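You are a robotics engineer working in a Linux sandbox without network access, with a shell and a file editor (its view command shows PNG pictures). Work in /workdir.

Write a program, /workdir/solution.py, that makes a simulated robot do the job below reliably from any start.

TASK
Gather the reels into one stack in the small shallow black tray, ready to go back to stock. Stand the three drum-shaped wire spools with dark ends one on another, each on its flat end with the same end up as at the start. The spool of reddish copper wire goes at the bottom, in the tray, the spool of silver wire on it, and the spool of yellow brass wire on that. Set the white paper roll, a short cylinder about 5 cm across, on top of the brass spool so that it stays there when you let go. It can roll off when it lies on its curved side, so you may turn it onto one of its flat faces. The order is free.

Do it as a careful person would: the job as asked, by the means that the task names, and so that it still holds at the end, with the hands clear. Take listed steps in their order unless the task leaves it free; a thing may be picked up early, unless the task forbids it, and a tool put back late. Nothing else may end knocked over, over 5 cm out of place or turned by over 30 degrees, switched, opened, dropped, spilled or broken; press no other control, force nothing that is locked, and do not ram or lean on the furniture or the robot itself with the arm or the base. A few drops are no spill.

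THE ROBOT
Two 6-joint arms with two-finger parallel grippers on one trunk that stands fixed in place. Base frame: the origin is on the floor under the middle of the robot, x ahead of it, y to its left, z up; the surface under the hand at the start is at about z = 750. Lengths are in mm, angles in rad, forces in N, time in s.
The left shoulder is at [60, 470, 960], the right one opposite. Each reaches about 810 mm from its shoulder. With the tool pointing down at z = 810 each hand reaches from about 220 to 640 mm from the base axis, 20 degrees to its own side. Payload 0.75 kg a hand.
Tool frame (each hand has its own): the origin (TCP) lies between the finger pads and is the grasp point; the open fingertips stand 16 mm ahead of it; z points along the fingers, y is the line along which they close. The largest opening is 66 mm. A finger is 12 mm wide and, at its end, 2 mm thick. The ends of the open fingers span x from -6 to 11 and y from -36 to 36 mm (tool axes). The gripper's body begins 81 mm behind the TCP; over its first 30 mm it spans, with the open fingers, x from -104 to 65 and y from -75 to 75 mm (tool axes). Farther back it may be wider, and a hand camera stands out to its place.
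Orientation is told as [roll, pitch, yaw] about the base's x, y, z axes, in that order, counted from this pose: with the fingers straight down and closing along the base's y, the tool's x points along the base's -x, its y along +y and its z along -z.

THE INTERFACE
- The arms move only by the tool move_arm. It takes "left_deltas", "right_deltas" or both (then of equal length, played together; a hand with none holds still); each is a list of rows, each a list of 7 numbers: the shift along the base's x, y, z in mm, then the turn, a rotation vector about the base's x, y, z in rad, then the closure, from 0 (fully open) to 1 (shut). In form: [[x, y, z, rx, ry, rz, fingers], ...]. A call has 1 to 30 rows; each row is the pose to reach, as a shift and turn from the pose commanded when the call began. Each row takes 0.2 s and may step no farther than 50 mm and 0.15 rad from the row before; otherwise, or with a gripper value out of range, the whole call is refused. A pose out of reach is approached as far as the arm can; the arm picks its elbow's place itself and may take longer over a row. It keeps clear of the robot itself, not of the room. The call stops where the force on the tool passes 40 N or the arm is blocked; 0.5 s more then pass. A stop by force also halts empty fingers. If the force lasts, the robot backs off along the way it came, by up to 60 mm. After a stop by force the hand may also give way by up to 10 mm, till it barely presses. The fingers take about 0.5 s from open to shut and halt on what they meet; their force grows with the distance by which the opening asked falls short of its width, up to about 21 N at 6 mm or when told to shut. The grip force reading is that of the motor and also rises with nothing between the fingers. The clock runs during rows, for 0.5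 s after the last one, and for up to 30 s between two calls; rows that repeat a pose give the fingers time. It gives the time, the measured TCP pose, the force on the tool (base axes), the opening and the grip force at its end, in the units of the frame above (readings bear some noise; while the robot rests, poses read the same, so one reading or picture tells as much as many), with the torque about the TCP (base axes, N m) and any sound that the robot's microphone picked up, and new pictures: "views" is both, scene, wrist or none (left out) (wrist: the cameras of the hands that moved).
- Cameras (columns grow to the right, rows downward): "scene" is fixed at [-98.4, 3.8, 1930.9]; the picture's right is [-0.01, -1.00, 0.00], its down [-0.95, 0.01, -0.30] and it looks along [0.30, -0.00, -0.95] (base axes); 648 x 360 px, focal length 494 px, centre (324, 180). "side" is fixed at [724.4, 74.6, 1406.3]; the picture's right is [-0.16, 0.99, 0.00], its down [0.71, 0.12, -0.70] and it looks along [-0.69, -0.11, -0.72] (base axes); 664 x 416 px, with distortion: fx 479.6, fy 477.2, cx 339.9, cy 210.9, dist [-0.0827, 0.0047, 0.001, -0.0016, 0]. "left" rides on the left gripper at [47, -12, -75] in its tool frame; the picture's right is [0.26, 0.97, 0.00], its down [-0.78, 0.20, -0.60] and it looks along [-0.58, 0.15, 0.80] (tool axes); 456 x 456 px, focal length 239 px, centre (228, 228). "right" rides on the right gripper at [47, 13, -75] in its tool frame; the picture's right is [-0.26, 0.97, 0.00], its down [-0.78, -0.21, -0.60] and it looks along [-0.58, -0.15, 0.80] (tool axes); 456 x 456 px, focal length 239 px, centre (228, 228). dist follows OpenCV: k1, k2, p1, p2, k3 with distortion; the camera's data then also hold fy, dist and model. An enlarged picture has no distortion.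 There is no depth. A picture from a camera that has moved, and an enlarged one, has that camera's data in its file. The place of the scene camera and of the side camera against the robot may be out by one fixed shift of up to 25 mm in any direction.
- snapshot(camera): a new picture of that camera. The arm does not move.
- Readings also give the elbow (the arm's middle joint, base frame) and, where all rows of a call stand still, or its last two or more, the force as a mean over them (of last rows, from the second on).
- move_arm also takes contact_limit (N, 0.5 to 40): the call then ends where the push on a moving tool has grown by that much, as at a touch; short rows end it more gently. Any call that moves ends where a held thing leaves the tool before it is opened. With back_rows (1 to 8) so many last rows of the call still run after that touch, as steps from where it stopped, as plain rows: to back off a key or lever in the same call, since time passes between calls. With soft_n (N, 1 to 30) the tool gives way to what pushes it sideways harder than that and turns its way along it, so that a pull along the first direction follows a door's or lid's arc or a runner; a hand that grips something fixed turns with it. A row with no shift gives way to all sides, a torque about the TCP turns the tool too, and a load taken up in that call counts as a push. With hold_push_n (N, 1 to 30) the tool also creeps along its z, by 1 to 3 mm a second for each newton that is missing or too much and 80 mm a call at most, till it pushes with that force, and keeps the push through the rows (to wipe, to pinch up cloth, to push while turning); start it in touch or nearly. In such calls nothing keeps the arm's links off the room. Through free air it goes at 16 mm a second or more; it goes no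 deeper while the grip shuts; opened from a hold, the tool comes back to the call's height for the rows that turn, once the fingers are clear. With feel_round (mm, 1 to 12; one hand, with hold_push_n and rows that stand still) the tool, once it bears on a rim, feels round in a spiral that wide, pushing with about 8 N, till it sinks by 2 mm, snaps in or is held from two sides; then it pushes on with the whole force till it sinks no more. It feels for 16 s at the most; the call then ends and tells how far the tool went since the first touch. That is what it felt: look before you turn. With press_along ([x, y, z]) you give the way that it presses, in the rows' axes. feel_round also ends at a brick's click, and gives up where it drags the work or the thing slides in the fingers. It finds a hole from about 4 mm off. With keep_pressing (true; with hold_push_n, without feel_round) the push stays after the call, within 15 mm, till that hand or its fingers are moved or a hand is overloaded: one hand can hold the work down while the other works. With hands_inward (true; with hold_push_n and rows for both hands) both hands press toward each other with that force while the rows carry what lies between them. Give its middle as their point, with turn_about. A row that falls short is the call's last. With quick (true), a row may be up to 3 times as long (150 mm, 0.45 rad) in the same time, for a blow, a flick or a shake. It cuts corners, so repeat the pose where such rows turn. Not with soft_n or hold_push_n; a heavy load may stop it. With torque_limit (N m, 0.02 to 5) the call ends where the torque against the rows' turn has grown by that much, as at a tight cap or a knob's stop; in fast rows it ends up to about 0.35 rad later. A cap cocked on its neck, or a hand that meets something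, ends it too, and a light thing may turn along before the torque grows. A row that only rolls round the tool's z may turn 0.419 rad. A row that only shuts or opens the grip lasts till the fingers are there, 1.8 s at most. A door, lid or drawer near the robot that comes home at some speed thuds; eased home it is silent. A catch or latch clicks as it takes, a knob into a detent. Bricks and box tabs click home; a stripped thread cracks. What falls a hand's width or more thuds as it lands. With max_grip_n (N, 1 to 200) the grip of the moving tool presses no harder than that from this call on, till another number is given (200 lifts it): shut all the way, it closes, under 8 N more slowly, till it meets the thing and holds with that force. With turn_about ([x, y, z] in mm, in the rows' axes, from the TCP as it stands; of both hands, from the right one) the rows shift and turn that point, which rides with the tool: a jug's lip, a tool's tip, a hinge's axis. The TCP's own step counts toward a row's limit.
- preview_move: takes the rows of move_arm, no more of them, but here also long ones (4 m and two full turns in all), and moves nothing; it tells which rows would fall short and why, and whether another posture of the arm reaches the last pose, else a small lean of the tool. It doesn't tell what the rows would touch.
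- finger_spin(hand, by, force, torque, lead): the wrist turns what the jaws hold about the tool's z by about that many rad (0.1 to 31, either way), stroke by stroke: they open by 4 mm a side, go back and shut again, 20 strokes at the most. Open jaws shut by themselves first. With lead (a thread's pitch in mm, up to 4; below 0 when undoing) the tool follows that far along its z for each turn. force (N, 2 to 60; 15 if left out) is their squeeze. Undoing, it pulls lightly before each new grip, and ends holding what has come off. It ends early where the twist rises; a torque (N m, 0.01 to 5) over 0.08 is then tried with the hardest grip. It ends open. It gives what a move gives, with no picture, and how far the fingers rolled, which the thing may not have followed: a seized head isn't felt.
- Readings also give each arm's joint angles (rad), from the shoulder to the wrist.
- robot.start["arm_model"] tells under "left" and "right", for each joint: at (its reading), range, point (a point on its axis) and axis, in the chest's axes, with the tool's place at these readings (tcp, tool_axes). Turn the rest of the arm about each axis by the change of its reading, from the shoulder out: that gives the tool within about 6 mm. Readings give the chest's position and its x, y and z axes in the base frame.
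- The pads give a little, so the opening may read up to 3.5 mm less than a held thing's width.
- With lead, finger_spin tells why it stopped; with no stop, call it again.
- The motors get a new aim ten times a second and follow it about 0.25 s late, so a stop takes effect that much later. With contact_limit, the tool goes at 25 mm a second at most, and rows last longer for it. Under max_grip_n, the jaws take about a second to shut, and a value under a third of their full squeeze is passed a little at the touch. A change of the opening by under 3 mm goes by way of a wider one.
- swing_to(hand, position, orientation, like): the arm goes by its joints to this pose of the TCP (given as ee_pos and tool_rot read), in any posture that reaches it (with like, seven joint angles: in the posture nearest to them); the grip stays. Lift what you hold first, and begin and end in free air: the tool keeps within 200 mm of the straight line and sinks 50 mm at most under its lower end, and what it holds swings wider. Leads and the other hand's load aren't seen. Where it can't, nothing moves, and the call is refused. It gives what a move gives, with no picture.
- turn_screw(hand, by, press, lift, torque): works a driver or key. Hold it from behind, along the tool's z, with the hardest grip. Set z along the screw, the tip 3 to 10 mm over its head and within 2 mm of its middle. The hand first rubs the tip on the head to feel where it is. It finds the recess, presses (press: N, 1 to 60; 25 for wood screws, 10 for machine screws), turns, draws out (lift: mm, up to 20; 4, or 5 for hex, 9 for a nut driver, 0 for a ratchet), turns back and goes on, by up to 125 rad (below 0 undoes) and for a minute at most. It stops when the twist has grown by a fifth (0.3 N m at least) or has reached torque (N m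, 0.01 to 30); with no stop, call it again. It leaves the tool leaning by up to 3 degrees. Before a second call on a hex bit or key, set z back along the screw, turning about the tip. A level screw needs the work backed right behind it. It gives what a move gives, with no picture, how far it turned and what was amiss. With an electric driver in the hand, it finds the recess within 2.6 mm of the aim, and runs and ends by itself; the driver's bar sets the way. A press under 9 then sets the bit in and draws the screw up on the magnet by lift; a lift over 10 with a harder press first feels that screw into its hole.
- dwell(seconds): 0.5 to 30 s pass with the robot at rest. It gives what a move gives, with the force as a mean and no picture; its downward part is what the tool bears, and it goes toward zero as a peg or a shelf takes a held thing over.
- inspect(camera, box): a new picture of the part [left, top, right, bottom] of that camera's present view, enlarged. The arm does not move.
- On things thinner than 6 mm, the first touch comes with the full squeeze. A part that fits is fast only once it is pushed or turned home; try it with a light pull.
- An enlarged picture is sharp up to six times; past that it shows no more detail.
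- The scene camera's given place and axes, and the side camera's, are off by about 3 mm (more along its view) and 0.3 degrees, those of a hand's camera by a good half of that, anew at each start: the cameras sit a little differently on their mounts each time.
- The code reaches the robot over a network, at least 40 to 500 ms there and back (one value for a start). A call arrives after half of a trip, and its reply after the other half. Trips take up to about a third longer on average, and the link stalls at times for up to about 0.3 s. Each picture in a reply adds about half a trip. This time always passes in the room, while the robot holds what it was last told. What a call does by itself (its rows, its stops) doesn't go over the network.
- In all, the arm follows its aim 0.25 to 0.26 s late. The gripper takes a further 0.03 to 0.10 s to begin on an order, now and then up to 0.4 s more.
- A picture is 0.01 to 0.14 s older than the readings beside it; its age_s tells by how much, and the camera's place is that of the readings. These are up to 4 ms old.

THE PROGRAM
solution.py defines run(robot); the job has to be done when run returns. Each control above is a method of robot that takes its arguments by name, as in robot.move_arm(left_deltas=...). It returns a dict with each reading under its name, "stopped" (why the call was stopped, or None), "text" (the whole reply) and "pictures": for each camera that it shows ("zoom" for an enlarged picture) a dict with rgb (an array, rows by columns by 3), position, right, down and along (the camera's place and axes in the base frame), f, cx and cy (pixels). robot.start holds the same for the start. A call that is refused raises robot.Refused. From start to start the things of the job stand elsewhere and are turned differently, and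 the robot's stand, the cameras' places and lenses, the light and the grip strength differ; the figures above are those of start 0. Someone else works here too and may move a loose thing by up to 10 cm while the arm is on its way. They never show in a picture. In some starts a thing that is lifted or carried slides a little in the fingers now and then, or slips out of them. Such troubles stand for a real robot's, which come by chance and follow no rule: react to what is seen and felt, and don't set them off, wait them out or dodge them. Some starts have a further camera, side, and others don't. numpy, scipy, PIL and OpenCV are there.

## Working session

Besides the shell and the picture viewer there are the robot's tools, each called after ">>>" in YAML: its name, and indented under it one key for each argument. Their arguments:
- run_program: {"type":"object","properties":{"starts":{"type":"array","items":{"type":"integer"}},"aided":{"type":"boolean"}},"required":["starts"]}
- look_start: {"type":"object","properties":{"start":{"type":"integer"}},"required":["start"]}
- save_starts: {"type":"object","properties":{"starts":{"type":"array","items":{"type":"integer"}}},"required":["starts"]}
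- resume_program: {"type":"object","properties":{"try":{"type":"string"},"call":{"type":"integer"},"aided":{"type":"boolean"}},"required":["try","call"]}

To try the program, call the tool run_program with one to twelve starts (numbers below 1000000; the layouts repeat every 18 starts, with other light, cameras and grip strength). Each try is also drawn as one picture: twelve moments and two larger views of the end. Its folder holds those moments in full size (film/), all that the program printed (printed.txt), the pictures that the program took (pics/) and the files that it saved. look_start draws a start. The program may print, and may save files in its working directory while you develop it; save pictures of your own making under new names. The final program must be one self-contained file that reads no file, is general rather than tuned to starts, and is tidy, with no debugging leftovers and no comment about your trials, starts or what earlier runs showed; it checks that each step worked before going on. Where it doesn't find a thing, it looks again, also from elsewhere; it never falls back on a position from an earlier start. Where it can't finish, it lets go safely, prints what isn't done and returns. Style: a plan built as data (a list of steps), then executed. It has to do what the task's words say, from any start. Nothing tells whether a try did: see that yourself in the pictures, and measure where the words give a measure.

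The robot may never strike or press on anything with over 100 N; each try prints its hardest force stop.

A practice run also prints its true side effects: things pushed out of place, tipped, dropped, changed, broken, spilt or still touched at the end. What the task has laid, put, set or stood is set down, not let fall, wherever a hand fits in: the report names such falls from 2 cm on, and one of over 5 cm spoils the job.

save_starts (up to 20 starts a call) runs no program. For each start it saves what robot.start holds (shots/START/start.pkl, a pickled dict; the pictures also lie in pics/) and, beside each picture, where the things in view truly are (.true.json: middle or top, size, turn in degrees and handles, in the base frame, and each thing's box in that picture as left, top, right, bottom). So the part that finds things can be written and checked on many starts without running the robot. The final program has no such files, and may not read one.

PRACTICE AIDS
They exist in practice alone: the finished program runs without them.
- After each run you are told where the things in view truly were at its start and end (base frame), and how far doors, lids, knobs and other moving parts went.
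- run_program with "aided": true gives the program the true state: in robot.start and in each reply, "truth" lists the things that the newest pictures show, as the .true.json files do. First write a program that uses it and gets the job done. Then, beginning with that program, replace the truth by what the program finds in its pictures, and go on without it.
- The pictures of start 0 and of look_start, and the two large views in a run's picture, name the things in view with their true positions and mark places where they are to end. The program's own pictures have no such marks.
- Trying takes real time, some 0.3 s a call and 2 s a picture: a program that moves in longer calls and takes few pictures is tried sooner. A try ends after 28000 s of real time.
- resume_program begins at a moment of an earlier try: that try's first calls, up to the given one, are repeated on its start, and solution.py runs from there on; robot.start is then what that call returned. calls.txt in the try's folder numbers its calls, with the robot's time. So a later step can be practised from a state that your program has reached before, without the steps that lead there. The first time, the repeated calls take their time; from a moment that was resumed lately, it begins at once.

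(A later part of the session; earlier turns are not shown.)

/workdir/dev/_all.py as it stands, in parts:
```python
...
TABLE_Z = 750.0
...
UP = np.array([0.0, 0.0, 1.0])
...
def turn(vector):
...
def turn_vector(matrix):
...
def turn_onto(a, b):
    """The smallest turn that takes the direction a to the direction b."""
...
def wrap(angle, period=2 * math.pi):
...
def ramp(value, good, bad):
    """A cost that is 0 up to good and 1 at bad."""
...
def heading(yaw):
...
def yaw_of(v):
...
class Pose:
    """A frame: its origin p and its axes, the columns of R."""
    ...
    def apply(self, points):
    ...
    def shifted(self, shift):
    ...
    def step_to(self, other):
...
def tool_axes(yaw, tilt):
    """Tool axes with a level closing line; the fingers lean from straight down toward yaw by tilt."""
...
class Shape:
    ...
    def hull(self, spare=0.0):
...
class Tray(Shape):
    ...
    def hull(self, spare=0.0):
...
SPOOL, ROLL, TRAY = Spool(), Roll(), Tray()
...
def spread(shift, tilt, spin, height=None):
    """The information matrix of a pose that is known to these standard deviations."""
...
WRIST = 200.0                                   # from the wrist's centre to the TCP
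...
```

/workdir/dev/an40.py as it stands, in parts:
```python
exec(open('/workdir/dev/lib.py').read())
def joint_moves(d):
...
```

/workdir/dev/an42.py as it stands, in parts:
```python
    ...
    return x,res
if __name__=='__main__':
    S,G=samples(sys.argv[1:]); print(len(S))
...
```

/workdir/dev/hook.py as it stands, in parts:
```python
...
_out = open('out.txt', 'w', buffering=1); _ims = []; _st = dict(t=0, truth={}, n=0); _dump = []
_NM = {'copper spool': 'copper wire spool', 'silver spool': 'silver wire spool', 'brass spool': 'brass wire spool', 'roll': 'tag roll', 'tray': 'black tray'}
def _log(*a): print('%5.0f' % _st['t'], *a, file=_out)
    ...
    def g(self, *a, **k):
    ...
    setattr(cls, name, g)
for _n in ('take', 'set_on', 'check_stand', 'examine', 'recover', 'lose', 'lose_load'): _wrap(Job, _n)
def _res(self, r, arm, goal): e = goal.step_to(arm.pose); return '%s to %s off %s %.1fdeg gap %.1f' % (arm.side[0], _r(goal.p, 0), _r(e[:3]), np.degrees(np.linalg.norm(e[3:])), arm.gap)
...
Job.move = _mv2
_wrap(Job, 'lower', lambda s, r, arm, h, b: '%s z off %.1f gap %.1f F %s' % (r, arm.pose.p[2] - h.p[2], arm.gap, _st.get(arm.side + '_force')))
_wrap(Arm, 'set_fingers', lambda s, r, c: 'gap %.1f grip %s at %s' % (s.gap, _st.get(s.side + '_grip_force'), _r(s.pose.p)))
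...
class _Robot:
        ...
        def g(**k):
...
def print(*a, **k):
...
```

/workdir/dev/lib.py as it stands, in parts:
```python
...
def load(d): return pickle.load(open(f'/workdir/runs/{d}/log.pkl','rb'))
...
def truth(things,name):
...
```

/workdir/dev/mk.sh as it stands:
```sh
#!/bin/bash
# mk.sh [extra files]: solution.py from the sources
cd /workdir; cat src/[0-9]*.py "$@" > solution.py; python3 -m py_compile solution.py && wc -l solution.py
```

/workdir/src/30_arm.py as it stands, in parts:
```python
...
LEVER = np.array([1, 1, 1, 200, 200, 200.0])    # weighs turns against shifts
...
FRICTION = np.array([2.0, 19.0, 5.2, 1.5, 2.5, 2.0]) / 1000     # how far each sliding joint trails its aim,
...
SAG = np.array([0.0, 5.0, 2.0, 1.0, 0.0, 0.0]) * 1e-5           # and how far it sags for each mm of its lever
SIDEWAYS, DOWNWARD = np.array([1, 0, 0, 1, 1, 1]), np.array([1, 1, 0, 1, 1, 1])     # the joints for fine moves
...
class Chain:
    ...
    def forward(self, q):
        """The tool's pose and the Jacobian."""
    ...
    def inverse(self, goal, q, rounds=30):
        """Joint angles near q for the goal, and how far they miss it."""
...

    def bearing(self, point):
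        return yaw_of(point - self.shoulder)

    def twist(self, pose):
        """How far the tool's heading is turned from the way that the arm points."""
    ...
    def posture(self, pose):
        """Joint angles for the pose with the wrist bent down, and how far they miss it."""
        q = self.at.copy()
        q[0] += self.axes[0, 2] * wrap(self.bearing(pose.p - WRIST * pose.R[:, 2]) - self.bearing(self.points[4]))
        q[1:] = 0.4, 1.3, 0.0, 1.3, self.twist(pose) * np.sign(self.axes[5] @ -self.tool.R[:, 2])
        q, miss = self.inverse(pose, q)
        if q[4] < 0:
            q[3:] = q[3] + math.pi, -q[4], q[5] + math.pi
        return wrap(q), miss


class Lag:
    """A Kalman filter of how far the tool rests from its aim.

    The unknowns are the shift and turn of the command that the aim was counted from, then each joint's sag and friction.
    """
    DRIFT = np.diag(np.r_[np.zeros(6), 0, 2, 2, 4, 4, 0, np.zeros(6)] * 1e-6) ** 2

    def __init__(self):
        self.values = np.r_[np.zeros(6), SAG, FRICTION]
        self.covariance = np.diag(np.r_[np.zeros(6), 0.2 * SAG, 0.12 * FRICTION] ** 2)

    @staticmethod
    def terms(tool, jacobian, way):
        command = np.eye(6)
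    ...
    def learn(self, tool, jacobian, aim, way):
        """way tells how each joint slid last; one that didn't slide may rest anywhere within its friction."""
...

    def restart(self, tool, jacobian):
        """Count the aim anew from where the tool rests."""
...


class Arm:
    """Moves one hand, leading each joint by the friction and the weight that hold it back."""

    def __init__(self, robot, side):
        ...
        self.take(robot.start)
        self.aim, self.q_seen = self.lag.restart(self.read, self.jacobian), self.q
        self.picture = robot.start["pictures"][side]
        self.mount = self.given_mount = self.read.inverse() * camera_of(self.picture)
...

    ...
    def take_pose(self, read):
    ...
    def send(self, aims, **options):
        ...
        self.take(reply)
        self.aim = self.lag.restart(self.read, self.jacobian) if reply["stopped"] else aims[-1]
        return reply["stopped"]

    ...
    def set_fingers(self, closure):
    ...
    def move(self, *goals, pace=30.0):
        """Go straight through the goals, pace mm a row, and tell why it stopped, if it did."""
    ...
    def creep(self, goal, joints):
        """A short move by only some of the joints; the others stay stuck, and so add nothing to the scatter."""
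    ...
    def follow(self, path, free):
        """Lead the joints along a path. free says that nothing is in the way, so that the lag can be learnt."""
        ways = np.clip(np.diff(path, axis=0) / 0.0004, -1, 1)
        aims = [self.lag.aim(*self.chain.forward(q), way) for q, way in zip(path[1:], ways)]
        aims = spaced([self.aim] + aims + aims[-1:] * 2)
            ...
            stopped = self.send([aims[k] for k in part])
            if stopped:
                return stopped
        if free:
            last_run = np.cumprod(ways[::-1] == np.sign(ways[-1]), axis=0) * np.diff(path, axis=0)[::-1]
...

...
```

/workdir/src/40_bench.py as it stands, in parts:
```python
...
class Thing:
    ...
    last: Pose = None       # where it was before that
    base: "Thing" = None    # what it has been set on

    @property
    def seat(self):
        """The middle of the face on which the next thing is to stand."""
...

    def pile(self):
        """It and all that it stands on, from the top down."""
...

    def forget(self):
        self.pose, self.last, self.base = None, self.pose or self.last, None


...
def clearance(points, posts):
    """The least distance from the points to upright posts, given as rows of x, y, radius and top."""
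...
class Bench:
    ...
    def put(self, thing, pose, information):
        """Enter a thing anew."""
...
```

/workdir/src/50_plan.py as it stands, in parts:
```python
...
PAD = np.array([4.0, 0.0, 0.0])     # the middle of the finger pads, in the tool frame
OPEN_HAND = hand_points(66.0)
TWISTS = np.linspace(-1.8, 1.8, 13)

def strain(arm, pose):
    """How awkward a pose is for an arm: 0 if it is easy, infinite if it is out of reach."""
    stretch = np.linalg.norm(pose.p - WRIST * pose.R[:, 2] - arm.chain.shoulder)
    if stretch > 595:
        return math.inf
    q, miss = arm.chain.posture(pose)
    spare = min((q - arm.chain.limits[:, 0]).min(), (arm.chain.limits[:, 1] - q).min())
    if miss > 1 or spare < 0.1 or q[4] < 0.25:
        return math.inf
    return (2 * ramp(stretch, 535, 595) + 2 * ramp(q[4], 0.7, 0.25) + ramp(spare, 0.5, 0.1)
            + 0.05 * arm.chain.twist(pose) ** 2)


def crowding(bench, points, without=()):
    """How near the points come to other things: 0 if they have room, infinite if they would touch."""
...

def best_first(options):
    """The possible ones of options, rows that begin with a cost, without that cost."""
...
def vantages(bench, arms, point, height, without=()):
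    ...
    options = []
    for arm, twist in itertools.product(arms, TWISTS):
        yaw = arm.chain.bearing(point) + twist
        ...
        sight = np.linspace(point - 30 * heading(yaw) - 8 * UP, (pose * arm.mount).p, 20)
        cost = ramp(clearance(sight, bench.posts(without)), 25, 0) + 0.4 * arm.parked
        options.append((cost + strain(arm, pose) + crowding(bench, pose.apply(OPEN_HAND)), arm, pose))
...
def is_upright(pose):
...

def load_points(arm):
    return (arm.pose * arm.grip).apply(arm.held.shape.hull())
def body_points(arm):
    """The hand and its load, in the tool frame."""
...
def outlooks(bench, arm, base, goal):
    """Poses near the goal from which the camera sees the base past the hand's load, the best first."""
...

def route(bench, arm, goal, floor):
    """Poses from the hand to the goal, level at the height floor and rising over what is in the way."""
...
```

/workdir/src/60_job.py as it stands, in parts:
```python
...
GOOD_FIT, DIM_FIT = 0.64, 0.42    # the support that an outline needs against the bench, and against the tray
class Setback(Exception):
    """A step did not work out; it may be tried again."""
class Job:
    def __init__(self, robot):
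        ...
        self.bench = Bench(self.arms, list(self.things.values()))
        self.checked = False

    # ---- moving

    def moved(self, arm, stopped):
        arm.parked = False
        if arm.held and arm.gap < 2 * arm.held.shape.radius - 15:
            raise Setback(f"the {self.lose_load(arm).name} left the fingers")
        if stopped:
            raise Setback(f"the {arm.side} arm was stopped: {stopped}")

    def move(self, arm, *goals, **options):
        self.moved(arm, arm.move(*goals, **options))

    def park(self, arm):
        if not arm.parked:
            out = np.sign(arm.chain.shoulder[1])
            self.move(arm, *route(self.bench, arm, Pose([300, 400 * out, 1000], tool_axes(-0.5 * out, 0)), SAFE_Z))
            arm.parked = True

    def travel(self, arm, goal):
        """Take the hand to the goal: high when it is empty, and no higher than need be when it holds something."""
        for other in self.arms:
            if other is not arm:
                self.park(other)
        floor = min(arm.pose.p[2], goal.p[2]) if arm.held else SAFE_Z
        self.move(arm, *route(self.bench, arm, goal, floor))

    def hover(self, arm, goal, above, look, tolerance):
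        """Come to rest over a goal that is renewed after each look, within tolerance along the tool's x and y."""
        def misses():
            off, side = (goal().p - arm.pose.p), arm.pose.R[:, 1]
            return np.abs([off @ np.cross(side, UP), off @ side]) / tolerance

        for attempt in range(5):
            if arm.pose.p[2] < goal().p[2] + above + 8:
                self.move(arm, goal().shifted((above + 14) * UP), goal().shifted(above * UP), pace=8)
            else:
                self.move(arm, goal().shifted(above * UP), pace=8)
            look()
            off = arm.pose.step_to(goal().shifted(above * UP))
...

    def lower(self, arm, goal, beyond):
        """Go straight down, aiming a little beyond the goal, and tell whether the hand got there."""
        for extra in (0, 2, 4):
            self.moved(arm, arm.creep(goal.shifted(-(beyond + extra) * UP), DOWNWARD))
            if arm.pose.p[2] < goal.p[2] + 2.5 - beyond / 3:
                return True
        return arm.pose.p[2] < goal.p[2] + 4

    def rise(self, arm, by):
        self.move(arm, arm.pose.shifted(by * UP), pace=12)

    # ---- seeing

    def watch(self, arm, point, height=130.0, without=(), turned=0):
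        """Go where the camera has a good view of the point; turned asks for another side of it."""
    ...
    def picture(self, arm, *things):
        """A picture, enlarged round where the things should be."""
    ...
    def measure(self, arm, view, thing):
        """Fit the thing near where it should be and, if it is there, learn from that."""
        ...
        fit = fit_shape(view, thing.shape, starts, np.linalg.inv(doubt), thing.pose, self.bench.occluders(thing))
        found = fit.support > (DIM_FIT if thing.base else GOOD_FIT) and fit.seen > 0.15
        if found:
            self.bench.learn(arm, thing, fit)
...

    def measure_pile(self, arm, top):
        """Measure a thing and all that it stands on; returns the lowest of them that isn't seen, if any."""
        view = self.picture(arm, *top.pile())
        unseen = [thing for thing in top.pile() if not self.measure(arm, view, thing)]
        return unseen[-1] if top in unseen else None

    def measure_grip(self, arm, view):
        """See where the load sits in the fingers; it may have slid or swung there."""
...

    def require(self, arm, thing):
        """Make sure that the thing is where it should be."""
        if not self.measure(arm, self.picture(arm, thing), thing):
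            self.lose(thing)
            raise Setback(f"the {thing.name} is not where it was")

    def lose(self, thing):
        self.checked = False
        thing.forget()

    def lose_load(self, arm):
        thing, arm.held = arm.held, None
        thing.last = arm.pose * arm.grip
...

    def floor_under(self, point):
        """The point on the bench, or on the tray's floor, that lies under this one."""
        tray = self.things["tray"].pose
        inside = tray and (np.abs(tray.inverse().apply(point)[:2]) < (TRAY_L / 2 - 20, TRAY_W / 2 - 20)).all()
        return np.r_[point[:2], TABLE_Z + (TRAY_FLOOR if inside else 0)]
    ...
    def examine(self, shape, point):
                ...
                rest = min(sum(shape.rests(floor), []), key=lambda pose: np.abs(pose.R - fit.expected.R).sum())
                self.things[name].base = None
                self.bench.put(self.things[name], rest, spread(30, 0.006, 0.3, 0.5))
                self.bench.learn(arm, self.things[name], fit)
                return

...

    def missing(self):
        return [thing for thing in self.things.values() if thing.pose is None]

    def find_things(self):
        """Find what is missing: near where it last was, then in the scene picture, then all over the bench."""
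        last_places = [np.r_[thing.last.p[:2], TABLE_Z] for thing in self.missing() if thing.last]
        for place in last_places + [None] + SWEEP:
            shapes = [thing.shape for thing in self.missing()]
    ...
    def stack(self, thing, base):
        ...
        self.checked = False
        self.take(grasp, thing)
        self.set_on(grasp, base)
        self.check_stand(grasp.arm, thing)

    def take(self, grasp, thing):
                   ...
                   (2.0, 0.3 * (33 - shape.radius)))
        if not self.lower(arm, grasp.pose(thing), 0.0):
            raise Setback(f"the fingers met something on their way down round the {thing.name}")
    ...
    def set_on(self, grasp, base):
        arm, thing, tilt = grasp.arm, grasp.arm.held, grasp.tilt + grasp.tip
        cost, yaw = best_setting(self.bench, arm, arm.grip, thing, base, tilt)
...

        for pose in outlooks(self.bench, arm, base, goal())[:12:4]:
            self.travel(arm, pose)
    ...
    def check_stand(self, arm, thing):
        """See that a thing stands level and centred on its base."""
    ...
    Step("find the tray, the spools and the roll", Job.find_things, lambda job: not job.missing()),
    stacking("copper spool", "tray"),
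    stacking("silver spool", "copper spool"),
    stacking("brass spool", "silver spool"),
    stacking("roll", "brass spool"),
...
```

```bash
cd /workdir; ls runs/009_start22/film | head -30; grep -n -E "^ *[0-9]+" runs/009_start22/calls.txt | awk -F'[ :]+' '1' | sed -n '100,112p' | cut -c1-120
```

```text
00_0s.png
01_39s.png
02_81s.png
03_120s.png
04_176s.png
05_237s.png
06_351s.png
07_474s.png
08_596s.png
09_695s.png
10_782s.png
11_895s.png
100:100 175.5 s move_arm
101:101 175.7 s preview_move
102:102 178.5 s move_arm
103:103 178.7 s inspect
104:104 180.4 s preview_move
105:105 185.8 s move_arm
106:106 192.4 s move_arm
107:107 192.6 s inspect
108:108 195.2 s move_arm
109:109 195.4 s inspect
110:110 198.9 s move_arm
111:111 200.6 s move_arm
112:112 202.3 s move_arm
```

```bash
cd /workdir; cat > dev/an43.py <<'E'
exec(open('/workdir/dev/an40.py').read().split("if __name__")[0])
R=[]
for d in sys.argv[1:]:
    for m in joint_moves(d):
        c=m['chain']; t=Pose(*m['read']); s=np.linalg.norm(t.p-WRIST*t.R[:,2]-c.shoulder)
        R.append((s,np.linalg.norm(m['force']),m['q'][2],m['q'][4]))
        if m['stopped']: print('stop',R[-1],m['q'],m['stopped'])
R=np.array(R)
for a,b in zip([0,350,450,500,530,550,565,580,595],[350,450,500,530,550,565,580,595,700]):
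    k=(R[:,0]>=a)&(R[:,0]<b)
    if k.any(): print(a,b,k.sum(),'F med %.0f max %.0f  q3 %.2f'%(np.median(R[k,1]),R[k,1].max(),np.median(R[k,2])))
for a,b in zip([0,.4,.6,.9],[.4,.6,.9,3]):
    k=(R[:,3]>=a)&(R[:,3]<b)
    if k.any(): print('q5',a,b,k.sum(),'F med %.0f max %.0f'%(np.median(R[k,1]),R[k,1].max()))
print(c.limits.T,c.shoulder)
E
python3 dev/an43.py 007_start18 007_start19 009_start19 009_start20 009_start21 009_start22
```

```text
stop (np.float64(604.6133784971136), np.float64(5.580322571321482), np.float64(0.3231230817781201), np.float64(1.781161110667846)) [0.8 1.2 0.3 0.  1.8 0.1] stopped in row 21 (right hand): the force on the tool passed its limit at 40 N (the readings are from after the stop); the commanded pose is now the measured one
0 350 80 F med 7 max 12  q3 2.14
350 450 182 F med 9 max 20  q3 1.89
450 500 72 F med 9 max 20  q3 1.59
500 530 103 F med 9 max 24  q3 1.30
530 550 74 F med 8 max 24  q3 1.13
550 565 22 F med 10 max 25  q3 1.02
565 580 2 F med 20 max 30  q3 0.91
580 595 1 F med 34 max 34  q3 0.58
595 700 3 F med 19 max 32  q3 0.33
q5 0.4 0.6 18 F med 12 max 20
q5 0.6 0.9 150 F med 9 max 25
q5 0.9 3 371 F med 9 max 34
[[-3.1 -1.8  0.  -3.1 -1.8 -3.1]
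 [ 3.1  1.2  3.1  3.1  2.2  3.1]] [ 60.1 469.9 959.8]
```

```bash
cd /workdir; python3 - <<'E'
p='src/50_plan.py'; s=open(p).read()
a=s.index("def strain"); b=s.index("def crowding")
s=s[:a]+'''def strain(arm, pose):
    """How awkward a pose is for an arm: 0 if it is easy, infinite if it is out of reach."""
    stretch = np.linalg.norm(arm.chain.reach(pose))
    if stretch > 578:
        return math.inf
    q, miss = arm.chain.posture(pose)
    spare = min((q - arm.chain.limits[:, 0]).min(), (arm.chain.limits[:, 1] - q).min())
    if miss > 1 or spare < 0.1 or q[4] < 0.25:
        return math.inf
    return (3 * ramp(stretch, 520, 578) + 2 * ramp(q[4], 0.7, 0.25) + ramp(spare, 0.5, 0.1)
            + 0.05 * arm.chain.twist(pose) ** 2)


'''+s[b:]
a=s.index("    for arm, twist in itertools.product(arms, TWISTS):"); b=s.index("        sight = ")
s=s[:a]+'''    for arm, twist, tilt in itertools.product(arms, TWISTS, (0.0, 0.25)):
        yaw = arm.chain.bearing(point) + twist
        axes = tool_axes(yaw, tilt)
        pose = Pose(point + axes @ (130, 0, -height), axes)
'''+s[b:]
s=s.replace("25, 0) + 0.4 * arm.parked","25, 0) + 0.4 * arm.parked + tilt")
a=s.index("def route")
s=s[:a]+'''def drawn_in(chain, pose, limit):
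    """The pose, shifted level toward the shoulder if the wrist would be farther from it than limit."""
    reach = chain.reach(pose)
    out = np.linalg.norm(reach[:2])
    return pose.shifted(min(0.0, math.sqrt(limit ** 2 - reach[2] ** 2) - out) * heading(yaw_of(reach)))


def route(bench, arm, goal, floor):
    """Poses from the hand to the goal, level at the height floor and rising over what is in the way."""
    start, chain, body = arm.pose, arm.chain, body_points(arm)
    posts, clutter = bench.posts(), bench.clutter()
    limit = max(545.0, *(np.linalg.norm(chain.reach(pose)) for pose in (start, goal)))

    def swing(point):
        return wrap(chain.bearing(point) - chain.bearing(start.p))

    def is_clear(pose):
        points = pose.apply(body)
        return clearance(points, posts) > 22 and clearance(points, clutter) > 0 and points[:, 2].min() > TABLE_Z + 15

    spin = chain.twist(goal) - chain.twist(start)
    lean = turn_vector(turn(-(spin + swing(goal.p)) * UP) @ goal.R @ start.R.T)
    turning = abs(spin) + np.linalg.norm(lean)
    count = math.ceil(max(np.linalg.norm((goal.p - start.p)[:2]) / 25, turning / 0.09, 1))
    # The hand spins while its fingers are at their steepest, which keeps the wrist from going straight.
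    rising, share = goal.R[2, 2] > start.R[2, 2], (abs(spin) + 0.01) / (turning + 0.02)
    poses = []
    for t in np.linspace(0, 1, count + 1):
        early = t if rising else 1 - t
        parts = np.clip([early / share, (early - share) / (1 - share)], 0, 1)
        spun, leant = parts if rising else 1 - parts
        point = np.r_[(start.p + t * (goal.p - start.p))[:2], floor]
        pose = Pose(point, turn((swing(point) + spun * spin) * UP) @ turn(leant * lean) @ start.R)
        while pose.p[2] < 1000 and not is_clear(drawn_in(chain, pose, limit)):
            pose = pose.shifted(5 * UP)
        poses.append(pose)
    needs = np.array([pose.p[2] for pose in poses])
    needs[[0, -1]] = np.maximum(needs[[0, -1]], [start.p[2], goal.p[2]])
    apart = np.abs(np.subtract.outer(np.arange(count + 1), np.arange(count + 1)))
    heights = (needs - 20.0 * np.maximum(apart - 1, 0)).max(1)
    return [drawn_in(chain, Pose([*pose.p[:2], z], pose.R), limit) for pose, z in zip(poses, heights)] + [goal]
'''
open(p,'w').write(s)

p='src/30_arm.py'; s=open(p).read()
s=s.replace('''    def bearing(self, point):''','''    def reach(self, pose):
        """From the shoulder to the wrist."""
        return pose.p - WRIST * pose.R[:, 2] - self.shoulder

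    def bearing(self, point):''')
s=s.replace("wrap(self.bearing(pose.p - WRIST * pose.R[:, 2]) - ","wrap(yaw_of(self.reach(pose)) - ")
a=s.index("    def restart"); b=s.index("class Arm:")
s=s[:a]+'''    def restart(self):
        """The robot has taken the measured pose for its command."""
        self.values[:6] = self.covariance[:6] = self.covariance[:, :6] = 0.0


'''+s[b:]
s=s.replace("np.diag(np.r_[np.zeros(6), 0.2 * SAG, 0.12 * FRICTION] ** 2)","np.diag(np.r_[30 / LEVER, 0.2 * SAG, 0.12 * FRICTION] ** 2)")
s=s.replace("DRIFT = np.diag(np.r_[np.zeros(6), 0, 2, 2, 4, 4, 0, np.zeros(6)] * 1e-6) ** 2","DRIFT = np.diag(np.r_[0.3 / LEVER, np.array([0, 2, 2, 4, 4, 0]) * 1e-6, np.zeros(6)]) ** 2")
s=s.replace("        self.aim, self.q_seen = self.lag.restart(self.read, self.jacobian), self.q\n","        self.aim, self.q_seen = self.read, self.q\n        self.lag.learn(self.read, self.jacobian, self.aim, np.zeros(6))\n")
s=s.replace('''        self.aim = self.lag.restart(self.read, self.jacobian) if reply["stopped"] else aims[-1]
''','''        self.aim = aims[-1]
        if reply["stopped"]:
            self.aim = self.read
            self.lag.restart()
''')
open(p,'w').write(s)

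p='src/40_bench.py'; s=open(p).read()
s=s.replace('''    base: "Thing" = None    # what it has been set on
''','''    base: "Thing" = None    # what it has been set on
    askew: bool = False     # it stands off the middle of that
''')
s=s.replace("self.pose, self.last, self.base = None, self.pose or self.last, None","self.pose, self.last, self.base, self.askew = None, self.pose or self.last, None, False")
open(p,'w').write(s)

p='src/60_job.py'; s=open(p).read()
s=s.replace("        self.checked = False\n\n    # ---- moving","        self.tray = self.things[\"tray\"]\n        self.checked, self.hands_free = True, True\n\n    # ---- moving")
s=s.replace('''        if stopped:
            raise Setback(f"the {arm.side} arm was stopped''','''        if stopped:
            self.checked = False
            raise Setback(f"the {arm.side} arm was stopped''')
a=s.index("    def lower(self"); b=s.index("    # ---- seeing")
s=s[:a]+'''    def lower(self, arm, goal, beyond):
        """Go straight down till the hand is at the goal or something bears it; returns how far above the goal it is."""
        for extra in (0, 2, 4):
            height = arm.pose.p[2]
            self.moved(arm, arm.creep(goal.shifted(-(beyond + extra) * UP), DOWNWARD))
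            if arm.pose.p[2] < goal.p[2] + 2.5 - beyond / 3 or arm.pose.p[2] > height - 0.5:
                break
        return arm.pose.p[2] - goal.p[2]

    def rise(self, arm, by):
        self.moved(arm, arm.creep(arm.pose.shifted(by * UP), DOWNWARD))

'''+s[b:]
s=s.replace('''        found = fit.support > (DIM_FIT if thing.base else GOOD_FIT) and fit.seen > 0.15
''','''        off = thing.pose.step_to(fit.pose)
        found = (fit.support > (DIM_FIT if thing.base else GOOD_FIT) and fit.seen > 0.25
                 and off @ np.linalg.solve(doubt, off) < 14)
''')
a=s.index("    def measure_pile"); b=s.index("    def measure_grip")
s=s[:a]+'''    def measure_pile(self, arm, top):
        """Measure the tray and the top of the pile in it; returns those of them that are seen."""
        view = self.picture(arm, *top.pile())
        return [thing for thing in dict.fromkeys([self.tray, top]) if self.measure(arm, view, thing)]

'''+s[b:]
a=s.index("    def require(self"); b=s.index("    def floor_under")
s=s[:a]+'''    def require(self, arm, thing):
        """Make sure that the thing is where it should be."""
        if not self.measure(arm, self.picture(arm, thing), thing):
            thing.forget()
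            raise Setback(f"the {thing.name} is not where it was")

    def lose_load(self, arm):
        thing, arm.held, self.checked = arm.held, None, False
        thing.last = arm.pose * arm.grip
        return thing

'''+s[b:]
s=s.replace('tray = self.things["tray"].pose\n','tray = self.tray.pose\n')
s=s.replace('''                self.things[name].base = None
                self.bench.put(self.things[name], rest, spread(30, 0.006, 0.3, 0.5))
                self.bench.learn(arm, self.things[name], fit)
''','''                thing, riders = self.things[name], self.top().pile()[:-1] if shape is TRAY else []
                thing.forget()
                self.bench.put(thing, rest, spread(30, 0.006, 0.3, 0.5))
                self.bench.learn(arm, thing, fit)
                for rider in riders:
                    self.bench.put(rider, Pose(np.r_[thing.pose.p[:2], rider.pose.p[2]]), spread(8, 0.02, 0.15, 1.5))
''')
a=s.index("    def missing(self)"); b=s.index("    def find_things")
s=s[:a]+'''    def missing(self):
        return [thing for thing in self.things.values() if thing.pose is None]

    def top(self):
        return max(self.things.values(), key=lambda thing: len(thing.pile()))

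'''+s[b:]
s=s.replace('''        self.checked = False
        self.take(grasp, thing)
        self.set_on(grasp, base)
        self.check_stand(grasp.arm, thing)
''','''        self.take(grasp, thing)
        self.set_on(grasp, base)
''')
s=s.replace("if not self.lower(arm, grasp.pose(thing), 0.0):","if self.lower(arm, grasp.pose(thing), 0.0) > 5:")
s=s.replace('''            self.lose(thing)
            raise Setback(f"the fingers didn't''','''            thing.forget()
            raise Setback(f"the fingers didn't''')
a=s.index("        for pose in outlooks(self.bench")
s=s[:a]+'''        self.checked = False
        for pose in outlooks(self.bench, arm, base, goal())[:12:4]:
            self.travel(arm, pose)
            if base in self.measure_pile(arm, base):
                break
        else:
            raise Setback(f"the {base.name} is not where it was")
        self.travel(arm, goal().shifted(26 * UP))
        for _ in range(3):
            self.hover(arm, goal, 12, lambda: self.measure_pile(arm, base), (1.8, 1.8))
            self.lower(arm, goal(), 3.0)
            if not self.measure_pile(arm, base):
                raise Setback(f"the {base.name} is no longer under the {thing.name}")
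            off = arm.pose.p - goal().p
            if np.linalg.norm(off[:2]) < 4.5 and abs(off[2]) < 6:
                break
        else:
            raise Setback(f"the {thing.name} doesn't settle on the {base.name}")
        standing = np.r_[(arm.pose * arm.grip).p[:2], base.seat[2] + thing.shape.height / 2]
        self.bench.put(thing, Pose(standing), spread(4, 0.02, 0.15, 1.5))
        thing.base = base
        self.let_go(arm)

    def let_go(self, arm):
        arm.held = None
        arm.set_fingers(0.0)
        self.rise(arm, 28)
        self.move(arm, arm.pose.shifted(28 * UP), pace=14)

    def check_pile(self):
        """See that the topmost thing stands level and centred on its base."""
        top, seen = self.top(), []
        for turned in range(3 if top.base else 1):
            arm = self.watch(None, top.seat - 10 * UP, without=top.pile(), turned=turned)
            seen += self.measure_pile(arm, top) if arm else []
            if top in seen:
                break
        else:
            lost = top if self.tray in seen else self.tray
            lost.forget()
            raise Setback(f"the {lost.name} is not where it was")
        if top.base:
            along, across, _ = top.base.pose.inverse().apply(top.pose.p)
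            top.askew = math.hypot(along / (4 if top.base is self.tray else 1), across) > 8
        self.checked = True

    def free_hands(self):
        """After a setback: set down what a hand holds, where it took it, and draw the hands back."""
        for arm in self.arms:
            if arm.held:
                thing = arm.held
                goal = thing.last * arm.grip.inverse()
                self.travel(arm, goal.shifted(25 * UP))
                self.lower(arm, goal, 6.0)
            if not arm.parked:
                self.let_go(arm)
        self.hands_free = True


# -------------------------------------------------------------------- plan

@dataclass
class Step:
    what: str
    action: object
    done: object
    names: tuple = ()


def stacking(name, base):
    return Step(f"stand the {name} on the {base}", Job.stack,
                lambda job, thing, base: thing.base is base and not thing.askew, (name, base))


# The first step that isn't done is taken next, so the first three come round again whenever they are needed.
PLAN = [
    Step("free the hands", Job.free_hands, lambda job: job.hands_free),
    Step("find the tray, the spools and the roll", Job.find_things, lambda job: not job.missing()),
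    Step("see that the stack stands", Job.check_pile, lambda job: job.checked),
    stacking("copper spool", "tray"),
    stacking("silver spool", "copper spool"),
    stacking("brass spool", "silver spool"),
    stacking("roll", "brass spool"),
]
SETBACKS = 8


def run(robot):
    job = Job(robot)

    def things(step):
        return [job.things[name] for name in step.names]

    def left_to_do():
        return [step for step in PLAN if not step.done(job, *things(step))]

    setbacks = 0
    while left_to_do() and setbacks < SETBACKS:
        step = left_to_do()[0]
        try:
            step.action(job, *things(step))
        except Setback as why:
            print(f"While trying to {step.what}: {why}.")
            setbacks += 1
            job.hands_free = False
    for arm in job.arms:
        job.park(arm)
    print("Not done: " + "; ".join(step.what for step in left_to_do()) + "." if left_to_do() else "The stack stands.")
'''
open(p,'w').write(s)
p='dev/hook.py'; s=open(p).read()
s=s.replace("('take', 'set_on', 'check_stand', 'examine', 'recover', 'lose', 'lose_load')","('take', 'set_on', 'check_pile', 'examine', 'free_hands', 'lose_load')")
s=s.replace("'%s z off %.1f gap %.1f F %s' % (r, arm.pose.p[2] - h.p[2], arm.gap,","'z off %.1f gap %.1f F %s' % (r, arm.gap,")
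open(p,'w').write(s)
E
cat > dev/sim.py <<'E'
# geometry-only dry run of the plan: checks the routes
exec(open('/workdir/dev/lib.py').read())
NM={'copper spool':'copper wire spool','silver spool':'silver wire spool','brass spool':'brass wire spool','roll':'tag roll','tray':'black tray'}
def layout(k):
    T={}
    for f in glob.glob(f'/workdir/shots/{k}/pics/*.true.json')+glob.glob(f'/workdir/shots/{k}/*.true.json'):
        j=json.load(open(f)); j=j if isinstance(j,list) else j.get('things',j)
        for n,m in NM.items():
            t=truth(j,m)
            if t: T[n]=t[1]
            elif n=='tray':
                for x in j:
                    if x['name']==m and n not in T: T[n]=Pose([*x['top'][:2],750],turn(UP*math.radians(x['yaw'])))
    return T
class Fake:
    def __init__(s,start): s.start=start
class Stat: pass
def dry(k,T,verbose=False):
    job=Job(Fake(pickle.load(open(f'/workdir/shots/{k}/start.pkl','rb'))))
    st=dict(stretch=0,q5=9,spare=9,jump=0,room=99,rows=0,high=0); notes=[]
    def follow(arm,path,free):
        for q0,q in zip(path,path[1:]):
            t=arm.chain.forward(q)[0]
            st['stretch']=max(st['stretch'],np.linalg.norm(arm.chain.reach(t))); st['q5']=min(st['q5'],q[4]); st['jump']=max(st['jump'],abs(q-q0).max())
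            st['spare']=min(st['spare'],(q-arm.chain.limits[:,0]).min(),(arm.chain.limits[:,1]-q).min()); st['rows']+=1
            if arm.held: st['high']=max(st['high'],(t*arm.grip).apply(arm.held.shape.hull())[:,2].min()-750)
        arm.q=path[-1]; arm.take_pose(arm.chain.forward(arm.q)[0])
    Arm.follow=follow; Arm.reaches=lambda s,p:True; Arm.calibrate=lambda s:None
    def fingers(s,c): s.closure=c; s.gap=2*job._t.shape.radius-3 if c else 66
    Arm.set_fingers=fingers; Arm.view=lambda s,p=None:None
    job.measure_grip=lambda *a:None; job.require=lambda *a:None; job.measure_pile=lambda a,t:[job.tray,t]
    for n,p in T.items(): job.bench.put(job.things[n],p,spread(1,.01,.01))
    take=job.take
    def tk(g,t): job._t=t; notes.append('%s%+.1f/%.2f%s'%(g.arm.side[0],g.arm.chain.twist(g.pose(t)),g.tilt,'!' if g.tip<0 else '')); take(g,t)
    job.take=tk
    try:
        for s in PLAN[3:]:
            job.stack(*[job.things[n] for n in s.names]); job.check_pile()
        for a in job.arms: job.park(a)
    except Setback as e: notes.append('FAIL '+str(e))
    return st,notes
if __name__=='__main__':
    for k in map(int,sys.argv[1:]):
        T=layout(k)
        if len(T)<5: print(k,'incomplete',list(T)); continue
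        st,n=dry(k,T); print(k,' '.join('%s %.2f'%(a,b) if b<10 else '%s %.0f'%(a,b) for a,b in st.items() if a!='room'),*n,flush=True)
E
dev/mk.sh dev/hook.py; ls shots/0 shots/0/pics; (python3 dev/sim.py 0 1 2 3 4 5 6 7 8 & python3 dev/sim.py 9 10 11 12 13 14 15 16 17; wait) 2>&1 | sort -n
```

```text
1485 solution.py
shots/0:
pics
start.pkl

shots/0/pics:
000_left.json
000_left.png
000_left.true.json
000_right.json
000_right.png
000_right.true.json
000_scene.json
000_scene.png
000_scene.true.json
000_side.json
000_side.png
000_side.true.json
0 stretch 545 q5 0.54 spare 0.31 jump 0.20 rows 513 high 122 r+0.0/0.30 r+1.8/0.30 l+0.9/0.45 r-0.5/0.00
1 stretch 545 q5 0.54 spare 0.38 jump 0.20 rows 514 high 112 r+1.8/0.30 r+0.0/0.15 l+1.2/0.45 r-1.4/-0.25
2 stretch 573 q5 0.48 spare 0.33 jump 0.19 rows 515 high 112 l-1.5/0.30 l-0.3/0.45 l+0.3/0.15 r-2.4/-0.25
3 stretch 545 q5 0.23 spare 0.27 jump 0.34 rows 547 high 112 r+0.6/0.60 r+1.8/0.45 l+0.9/0.60 r-0.2/-0.25
4 stretch 563 q5 0.35 spare 0.18 jump 0.37 rows 483 high 137 l-0.9/0.45 l-0.3/0.45 l-1.2/0.45 r-1.3/0.30!
5 stretch 545 q5 0.51 spare 0.27 jump 0.15 rows 431 high 112 r+0.0/0.15 r+0.0/0.00 r-0.3/0.60 r+1.5/0.00
6 stretch 560 q5 0.28 spare 0.34 jump 0.30 rows 500 high 112 l+1.2/0.45 l-0.3/0.30 l+0.9/0.30 r-2.6/-0.38
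7 stretch 551 q5 0.32 spare 0.07 jump 0.33 rows 558 high 112 l+0.6/-0.15 r+1.5/0.60 l+0.0/0.00 r-3.0/-0.38
8 stretch 545 q5 0.45 spare 0.34 jump 0.20 rows 611 high 112 l-1.5/0.30 r+1.8/0.30 l-0.9/0.30 r+2.7/-0.25
9 stretch 540 q5 0.45 spare 0.36 jump 0.20 rows 596 high 112 l-1.8/0.30 r+1.8/0.45 l+0.0/0.15 r-1.4/-0.38
10 stretch 545 q5 0.28 spare 0.35 jump 0.33 rows 473 high 112 r-0.6/0.45 r-1.2/0.45 l+0.9/0.60 r+1.1/-0.25
11 stretch 545 q5 0.13 spare 0.27 jump 0.62 rows 537 high 122 l-0.9/0.60 r+0.9/0.60 l+0.9/0.45 r+0.1/0.00
12 stretch 549 q5 0.45 spare 0.31 jump 0.28 rows 445 high 112 r-0.6/0.30 r-0.0/0.15 l-0.9/0.60 r+1.3/0.00
13 stretch 547 q5 0.55 spare 0.26 jump 0.19 rows 469 high 112 l+0.9/0.60 r-0.9/0.30 l+1.2/0.45 r-0.5/-0.25
14 stretch 545 q5 0.45 spare 0.36 jump 0.17 rows 534 high 112 r+0.3/0.45 r+1.8/0.30 l+1.2/0.45 r+0.9/-0.38
15 stretch 547 q5 0.14 spare 0.29 jump 0.58 rows 482 high 112 l-0.9/0.60 l+0.0/0.45 l+1.2/0.45 r+1.3/-0.38
16 stretch 540 q5 0.42 spare 0.37 jump 0.21 rows 573 high 112 r+1.5/0.30 r+1.5/0.30 l-1.2/0.45 r-2.4/-0.25
17 stretch 540 q5 0.49 spare 0.40 jump 0.19 rows 589 high 112 l-1.5/0.30 r+1.8/0.45 l-1.5/0.30 r-0.6/-0.38
```

```bash
cd /workdir; python3 - <<'E'
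s=open('dev/sim.py').read()
s=s.replace("        arm.q=path[-1];","""        if len(sys.argv)<6 and path[:,4].min()<.4:
            i=path[:,4].argmin(); d=lambda q:(lambda t:'%s tilt %.2f tw %.2f st %.0f q5 %.2f'%(t.p.round(),math.acos(-t.R[2,2]),arm.chain.twist(t),np.linalg.norm(arm.chain.reach(t)),q[4]))(arm.chain.forward(q)[0])
            print(k,arm.side,arm.held and arm.held.name,i,len(path),d(path[0]),'|',d(path[i]),'|',d(path[-1]))
        arm.q=path[-1];""")
open('dev/sim.py','w').write(s)
E
python3 dev/sim.py 3 11 6 & python3 dev/sim.py 15 10 7; wait
```

```text
15 left copper spool 11 24 [300. 117. 800.] tilt 0.60 tw -0.89 st 367 q5 0.64 | [360.  70. 815.] tilt 0.60 tw -0.02 st 388 q5 0.14 | [426.  18. 834.] tilt 0.60 tw 0.94 st 525 q5 0.94
15 stretch 547 q5 0.14 spare 0.29 jump 0.58 rows 482 high 112 l-0.9/0.60 l+0.0/0.45 l+1.2/0.45 r+1.3/-0.38
3 right copper spool 16 38 [244. 133. 800.] tilt 0.60 tw 0.60 st 541 q5 0.72 | [293.  72. 810.] tilt 0.60 tw -0.07 st 478 q5 0.34 | [361. -14. 834.] tilt 0.60 tw -0.99 st 495 q5 0.92
3 right silver spool 30 44 [214. -98. 800.] tilt 0.45 tw 1.79 st 431 q5 1.07 | [ 303. -120.  800.] tilt 0.45 tw 0.20 st 342 q5 0.23 | [ 361. -134.  860.] tilt 0.45 tw -0.84 st 406 q5 0.75
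3 stretch 545 q5 0.23 spare 0.27 jump 0.34 rows 547 high 112 r+0.6/0.60 r+1.8/0.45 l+0.9/0.60 r-0.2/-0.25
10 left brass spool 9 18 [411. 133. 800.] tilt 0.60 tw 0.89 st 425 q5 0.70 | [457.  94. 815.] tilt 0.60 tw 0.17 st 436 q5 0.28 | [497.  60. 886.] tilt 0.60 tw -0.45 st 508 q5 0.70
10 stretch 545 q5 0.28 spare 0.35 jump 0.33 rows 473 high 112 r-0.6/0.45 r-1.2/0.45 l+0.9/0.60 r+1.1/-0.25
11 left copper spool 10 24 [286.  94. 800.] tilt 0.60 tw -0.89 st 378 q5 0.65 | [347.  64. 805.] tilt 0.60 tw -0.10 st 385 q5 0.13 | [429.  24. 834.] tilt 0.60 tw 0.94 st 521 q5 0.94
11 right silver spool 11 16 [ 385. -108.  800.] tilt 0.60 tw 0.89 st 426 q5 0.70 | [455. -64. 815.] tilt 0.60 tw 0.05 st 454 q5 0.29 | [476. -51. 835.] tilt 0.60 tw -0.19 st 482 q5 0.43
11 stretch 545 q5 0.13 spare 0.27 jump 0.62 rows 537 high 122 l-0.9/0.60 r+0.9/0.60 l+0.9/0.45 r+0.1/0.00
7 right silver spool 29 34 [224. -79. 800.] tilt 0.60 tw 1.49 st 430 q5 1.04 | [360. -19. 850.] tilt 0.60 tw 0.07 st 433 q5 0.32 | [386.  -7. 860.] tilt 0.60 tw -0.20 st 461 q5 0.44
7 right None 4 18 [377.  87. 912.] tilt 1.21 tw -0.30 st 466 q5 0.47 | [361.  59. 915.] tilt 0.96 tw -0.30 st 461 q5 0.35 | [298. -52. 956.] tilt 0.25 tw 0.00 st 471 q5 1.05
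7 stretch 551 q5 0.32 spare 0.07 jump 0.33 rows 558 high 112 l+0.6/-0.15 r+1.5/0.60 l+0.0/0.00 r-3.0/-0.38
6 left copper spool 12 27 [309. 215. 800.] tilt 0.45 tw 1.19 st 335 q5 0.70 | [365. 139. 800.] tilt 0.45 tw 0.22 st 366 q5 0.28 | [431.  50. 834.] tilt 0.45 tw -0.94 st 516 q5 0.95
6 stretch 560 q5 0.28 spare 0.34 jump 0.30 rows 500 high 112 l+1.2/0.45 l-0.3/0.30 l+0.9/0.30 r-2.6/-0.38
```

```bash
cd /workdir; python3 - <<'E'
p='src/50_plan.py'; s=open(p).read()
s=s.replace("spare < 0.1 or","spare < 0.2 or").replace("ramp(spare, 0.5, 0.1)","ramp(spare, 0.6, 0.2)")
a=s.index("@dataclass\nclass Grasp"); b=s.index("def load_points")
s=s[:a]+'''@dataclass
class Grasp:
    """A way to take a thing across its diameter and to stand it on its end."""
    arm: Arm
    yaw: float          # for a lying thing, counted from its axis
    tilt: float
    tip: float          # by how much the tilt changes on the way
    end_yaw: float = 0.0

    def pose(self, thing):
        """The tool's pose as the fingers close."""
        if is_upright(thing.pose):
            axes = tool_axes(self.yaw, self.tilt)
            point = thing.pose.p + max(23 - thing.shape.height / 2, thing.shape.height / 2 - 10) * UP
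        else:
            yaw = yaw_of(thing.pose.R[:, 2]) + self.yaw
            axes = tool_axes(yaw, self.tilt)
            point = thing.pose.p + 4 * np.sign(self.tip) * heading(yaw)
        return Pose(point - axes @ PAD, axes)

    def end_pose(self, grip, thing, base):
        """The tool's pose at which the thing, held at grip, stands on the base."""
        axes = tool_axes(self.end_yaw, self.tilt + self.tip)
        axis = axes @ grip.R[:, 2]
        axes = turn_onto(axis * np.sign(axis[2]), UP) @ axes
        return Pose(base.seat + thing.shape.height / 2 * UP - axes @ grip.p, axes)


def setting_cost(bench, grasp, grip, thing, base):
    pose = grasp.end_pose(grip, thing, base)
    cost = crowding(bench, pose.apply(OPEN_HAND), [thing] + base.pile()[:-1]) + strain(grasp.arm, pose)
    if cost < math.inf and grasp.tip > 0:
        cost += strain(grasp.arm, Pose(pose.p, tool_axes(grasp.end_yaw, 0.65))) / 3
    return cost


def straight_wrist_cost(arm, start, end, tilt):
    """The cost of spinning the hand past the way that the arm points, somewhere from start to end."""
    poses = [Pose(point + 30 * UP, tool_axes(arm.chain.bearing(point), tilt)) for point in np.linspace(start, end, 3)]
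    return 2 * ramp(min(arm.chain.posture(pose)[0][4] for pose in poses), 0.6, 0.3)


def grasps(bench, thing, base):
    """The ways to take the thing to the base, the best first."""
    upright = is_upright(thing.pose)
    if upright:
        leans = [(tilt, 0.0, 2 * (tilt - 0.2) ** 2) for tilt in np.linspace(-0.3, 0.6, 7)]
    else:
        leans = [(tilt, math.pi / 2, 3 * (tilt + 0.35) ** 2) for tilt in np.linspace(-0.5, 0.0, 5)]
        leans += [(tilt, -math.pi / 2, 2.0) for tilt in (0.3, 0.45, 0.6)]
    options = []
    for arm, (tilt, tip, lean_cost) in itertools.product(bench.arms, leans):
        end_twists = wrap(TWISTS + math.pi * (tip < 0))
        end_yaws = arm.chain.bearing(base.seat) + end_twists
        grip = Grasp(arm, 0.0, tilt, tip).pose(thing).inverse() * thing.pose
        end_costs = [setting_cost(bench, Grasp(arm, 0.0, tilt, tip, yaw), grip, thing, base) for yaw in end_yaws]
        passing = straight_wrist_cost(arm, thing.pose.p, base.seat, tilt)
        for yaw in arm.chain.bearing(thing.pose.p) + TWISTS if upright else (0.0, math.pi):
            pose = Grasp(arm, yaw, tilt, tip).pose(thing)
            twist = arm.chain.twist(pose)
            costs = end_costs + 0.12 * np.abs(end_twists - twist) + passing * (end_twists * twist < 0.01)
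            cost = lean_cost + costs.min() + 0.6 * math.sin(twist) ** 2
            if cost < math.inf:
                cost += crowding(bench, pose.apply(OPEN_HAND), thing.pile()[:-1] or [thing]) + strain(arm, pose)
                options.append((cost, Grasp(arm, yaw, tilt, tip, end_yaws[costs.argmin()])))
    return [way for way, in best_first(options)]


'''+s[b:]
open(p,'w').write(s)
p='src/60_job.py'; s=open(p).read()
a=s.index("        arm, thing, tilt = grasp.arm, grasp.arm.held"); b=s.index("        self.checked = False\n        for pose in outlooks")
s=s[:a]+'''        arm, thing = grasp.arm, grasp.arm.held

        def goal():
            return grasp.end_pose(arm.grip, thing, base)

        if setting_cost(self.bench, grasp, arm.grip, thing, base) == math.inf:
            raise Setback(f"the {thing.name} sits badly in the fingers")
'''+s[b:]
open(p,'w').write(s)
p='src/30_arm.py'; s=open(p).read()
s=s.replace('''        ways = np.clip(np.diff(path, axis=0) / 0.0004, -1, 1)
''','''        path = np.vstack([path[:1]] + [np.linspace(a, b, 2 + int(np.abs(b - a).max() / 0.17))[1:]
                                       for a, b in zip(path, path[1:])])
        ways = np.clip(np.diff(path, axis=0) / 0.0004, -1, 1)
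''')
open(p,'w').write(s)
E
dev/mk.sh dev/hook.py; (python3 dev/sim.py 0 1 2 3 4 5 6 7 8 & python3 dev/sim.py 9 10 11 12 13 14 15 16 17; wait) 2>&1 | sort -n
```

```text
1492 solution.py
0 stretch 545 q5 0.54 spare 0.31 jump 0.20 rows 485 high 122 r+0.0/0.30 r+1.5/0.30 l+0.9/0.45 r-0.5/0.00
1 stretch 545 q5 0.54 spare 0.38 jump 0.20 rows 514 high 112 r+1.8/0.30 r-0.3/0.15 l+1.2/0.45 r-1.4/-0.25
2 stretch 573 q5 0.48 spare 0.33 jump 0.19 rows 502 high 112 l-1.5/0.15 l-0.3/0.45 l+0.3/0.15 r-2.4/-0.25
3 stretch 565 q5 0.46 spare 0.22 jump 0.20 rows 475 high 112 r+0.6/0.45 r-1.2/0.00 l+0.9/0.60 r-0.2/-0.25
4 stretch 563 q5 0.35 spare 0.18 jump 0.37 rows 459 high 137 l+0.9/0.45 l+0.3/0.45 l+0.9/0.60 r-1.3/0.30!
5 stretch 545 q5 0.51 spare 0.27 jump 0.15 rows 415 high 112 r-0.3/0.30 r-0.3/0.15 r-0.3/0.60 r-1.6/0.00
6 stretch 560 q5 0.59 spare 0.34 jump 0.18 rows 498 high 112 l-1.5/0.45 l-0.3/0.30 l+0.9/0.30 r-2.6/-0.38
7 stretch 551 q5 0.35 spare 0.08 jump 0.19 rows 551 high 112 l+0.6/-0.15 r+1.5/0.60 l+0.0/0.00 r-3.0/-0.50
8 stretch 545 q5 0.45 spare 0.34 jump 0.20 rows 592 high 112 l-1.5/0.30 r+1.8/0.30 l-0.6/0.30 r+2.7/-0.25
9 stretch 545 q5 0.51 spare 0.34 jump 0.19 rows 571 high 112 l-1.8/0.15 r+1.8/0.45 l+0.3/0.15 r-1.4/-0.38
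10 stretch 545 q5 0.46 spare 0.35 jump 0.25 rows 451 high 112 r-0.6/0.45 r-1.2/0.45 l+0.9/0.60 r+1.1/-0.25
11 stretch 550 q5 0.28 spare 0.25 jump 0.45 rows 467 high 112 l+0.9/0.45 r-0.9/0.60 l+0.9/0.45 r+0.1/-0.12
12 stretch 554 q5 0.46 spare 0.31 jump 0.20 rows 452 high 112 r-0.6/0.30 r-0.9/0.30 l+0.9/0.60 r+1.3/0.00
13 stretch 547 q5 0.55 spare 0.35 jump 0.19 rows 464 high 112 l+0.9/0.60 r-0.9/0.30 l+1.2/0.45 r-0.5/-0.25
14 stretch 545 q5 0.54 spare 0.36 jump 0.20 rows 499 high 112 r-0.3/0.45 r-0.9/-0.15 l+0.9/0.60 r+0.9/-0.38
15 stretch 545 q5 0.31 spare 0.33 jump 0.36 rows 475 high 112 l+0.9/0.45 r-0.9/0.60 l+1.2/0.45 r+1.3/-0.38
16 stretch 540 q5 0.42 spare 0.37 jump 0.18 rows 570 high 137 r+1.5/0.30 r+1.8/0.15 l-1.2/0.45 r-2.4/-0.50
17 stretch 544 q5 0.57 spare 0.36 jump 0.19 rows 542 high 112 l-1.5/0.15 r+1.5/0.45 l-1.2/0.30 r-0.6/-0.38
```

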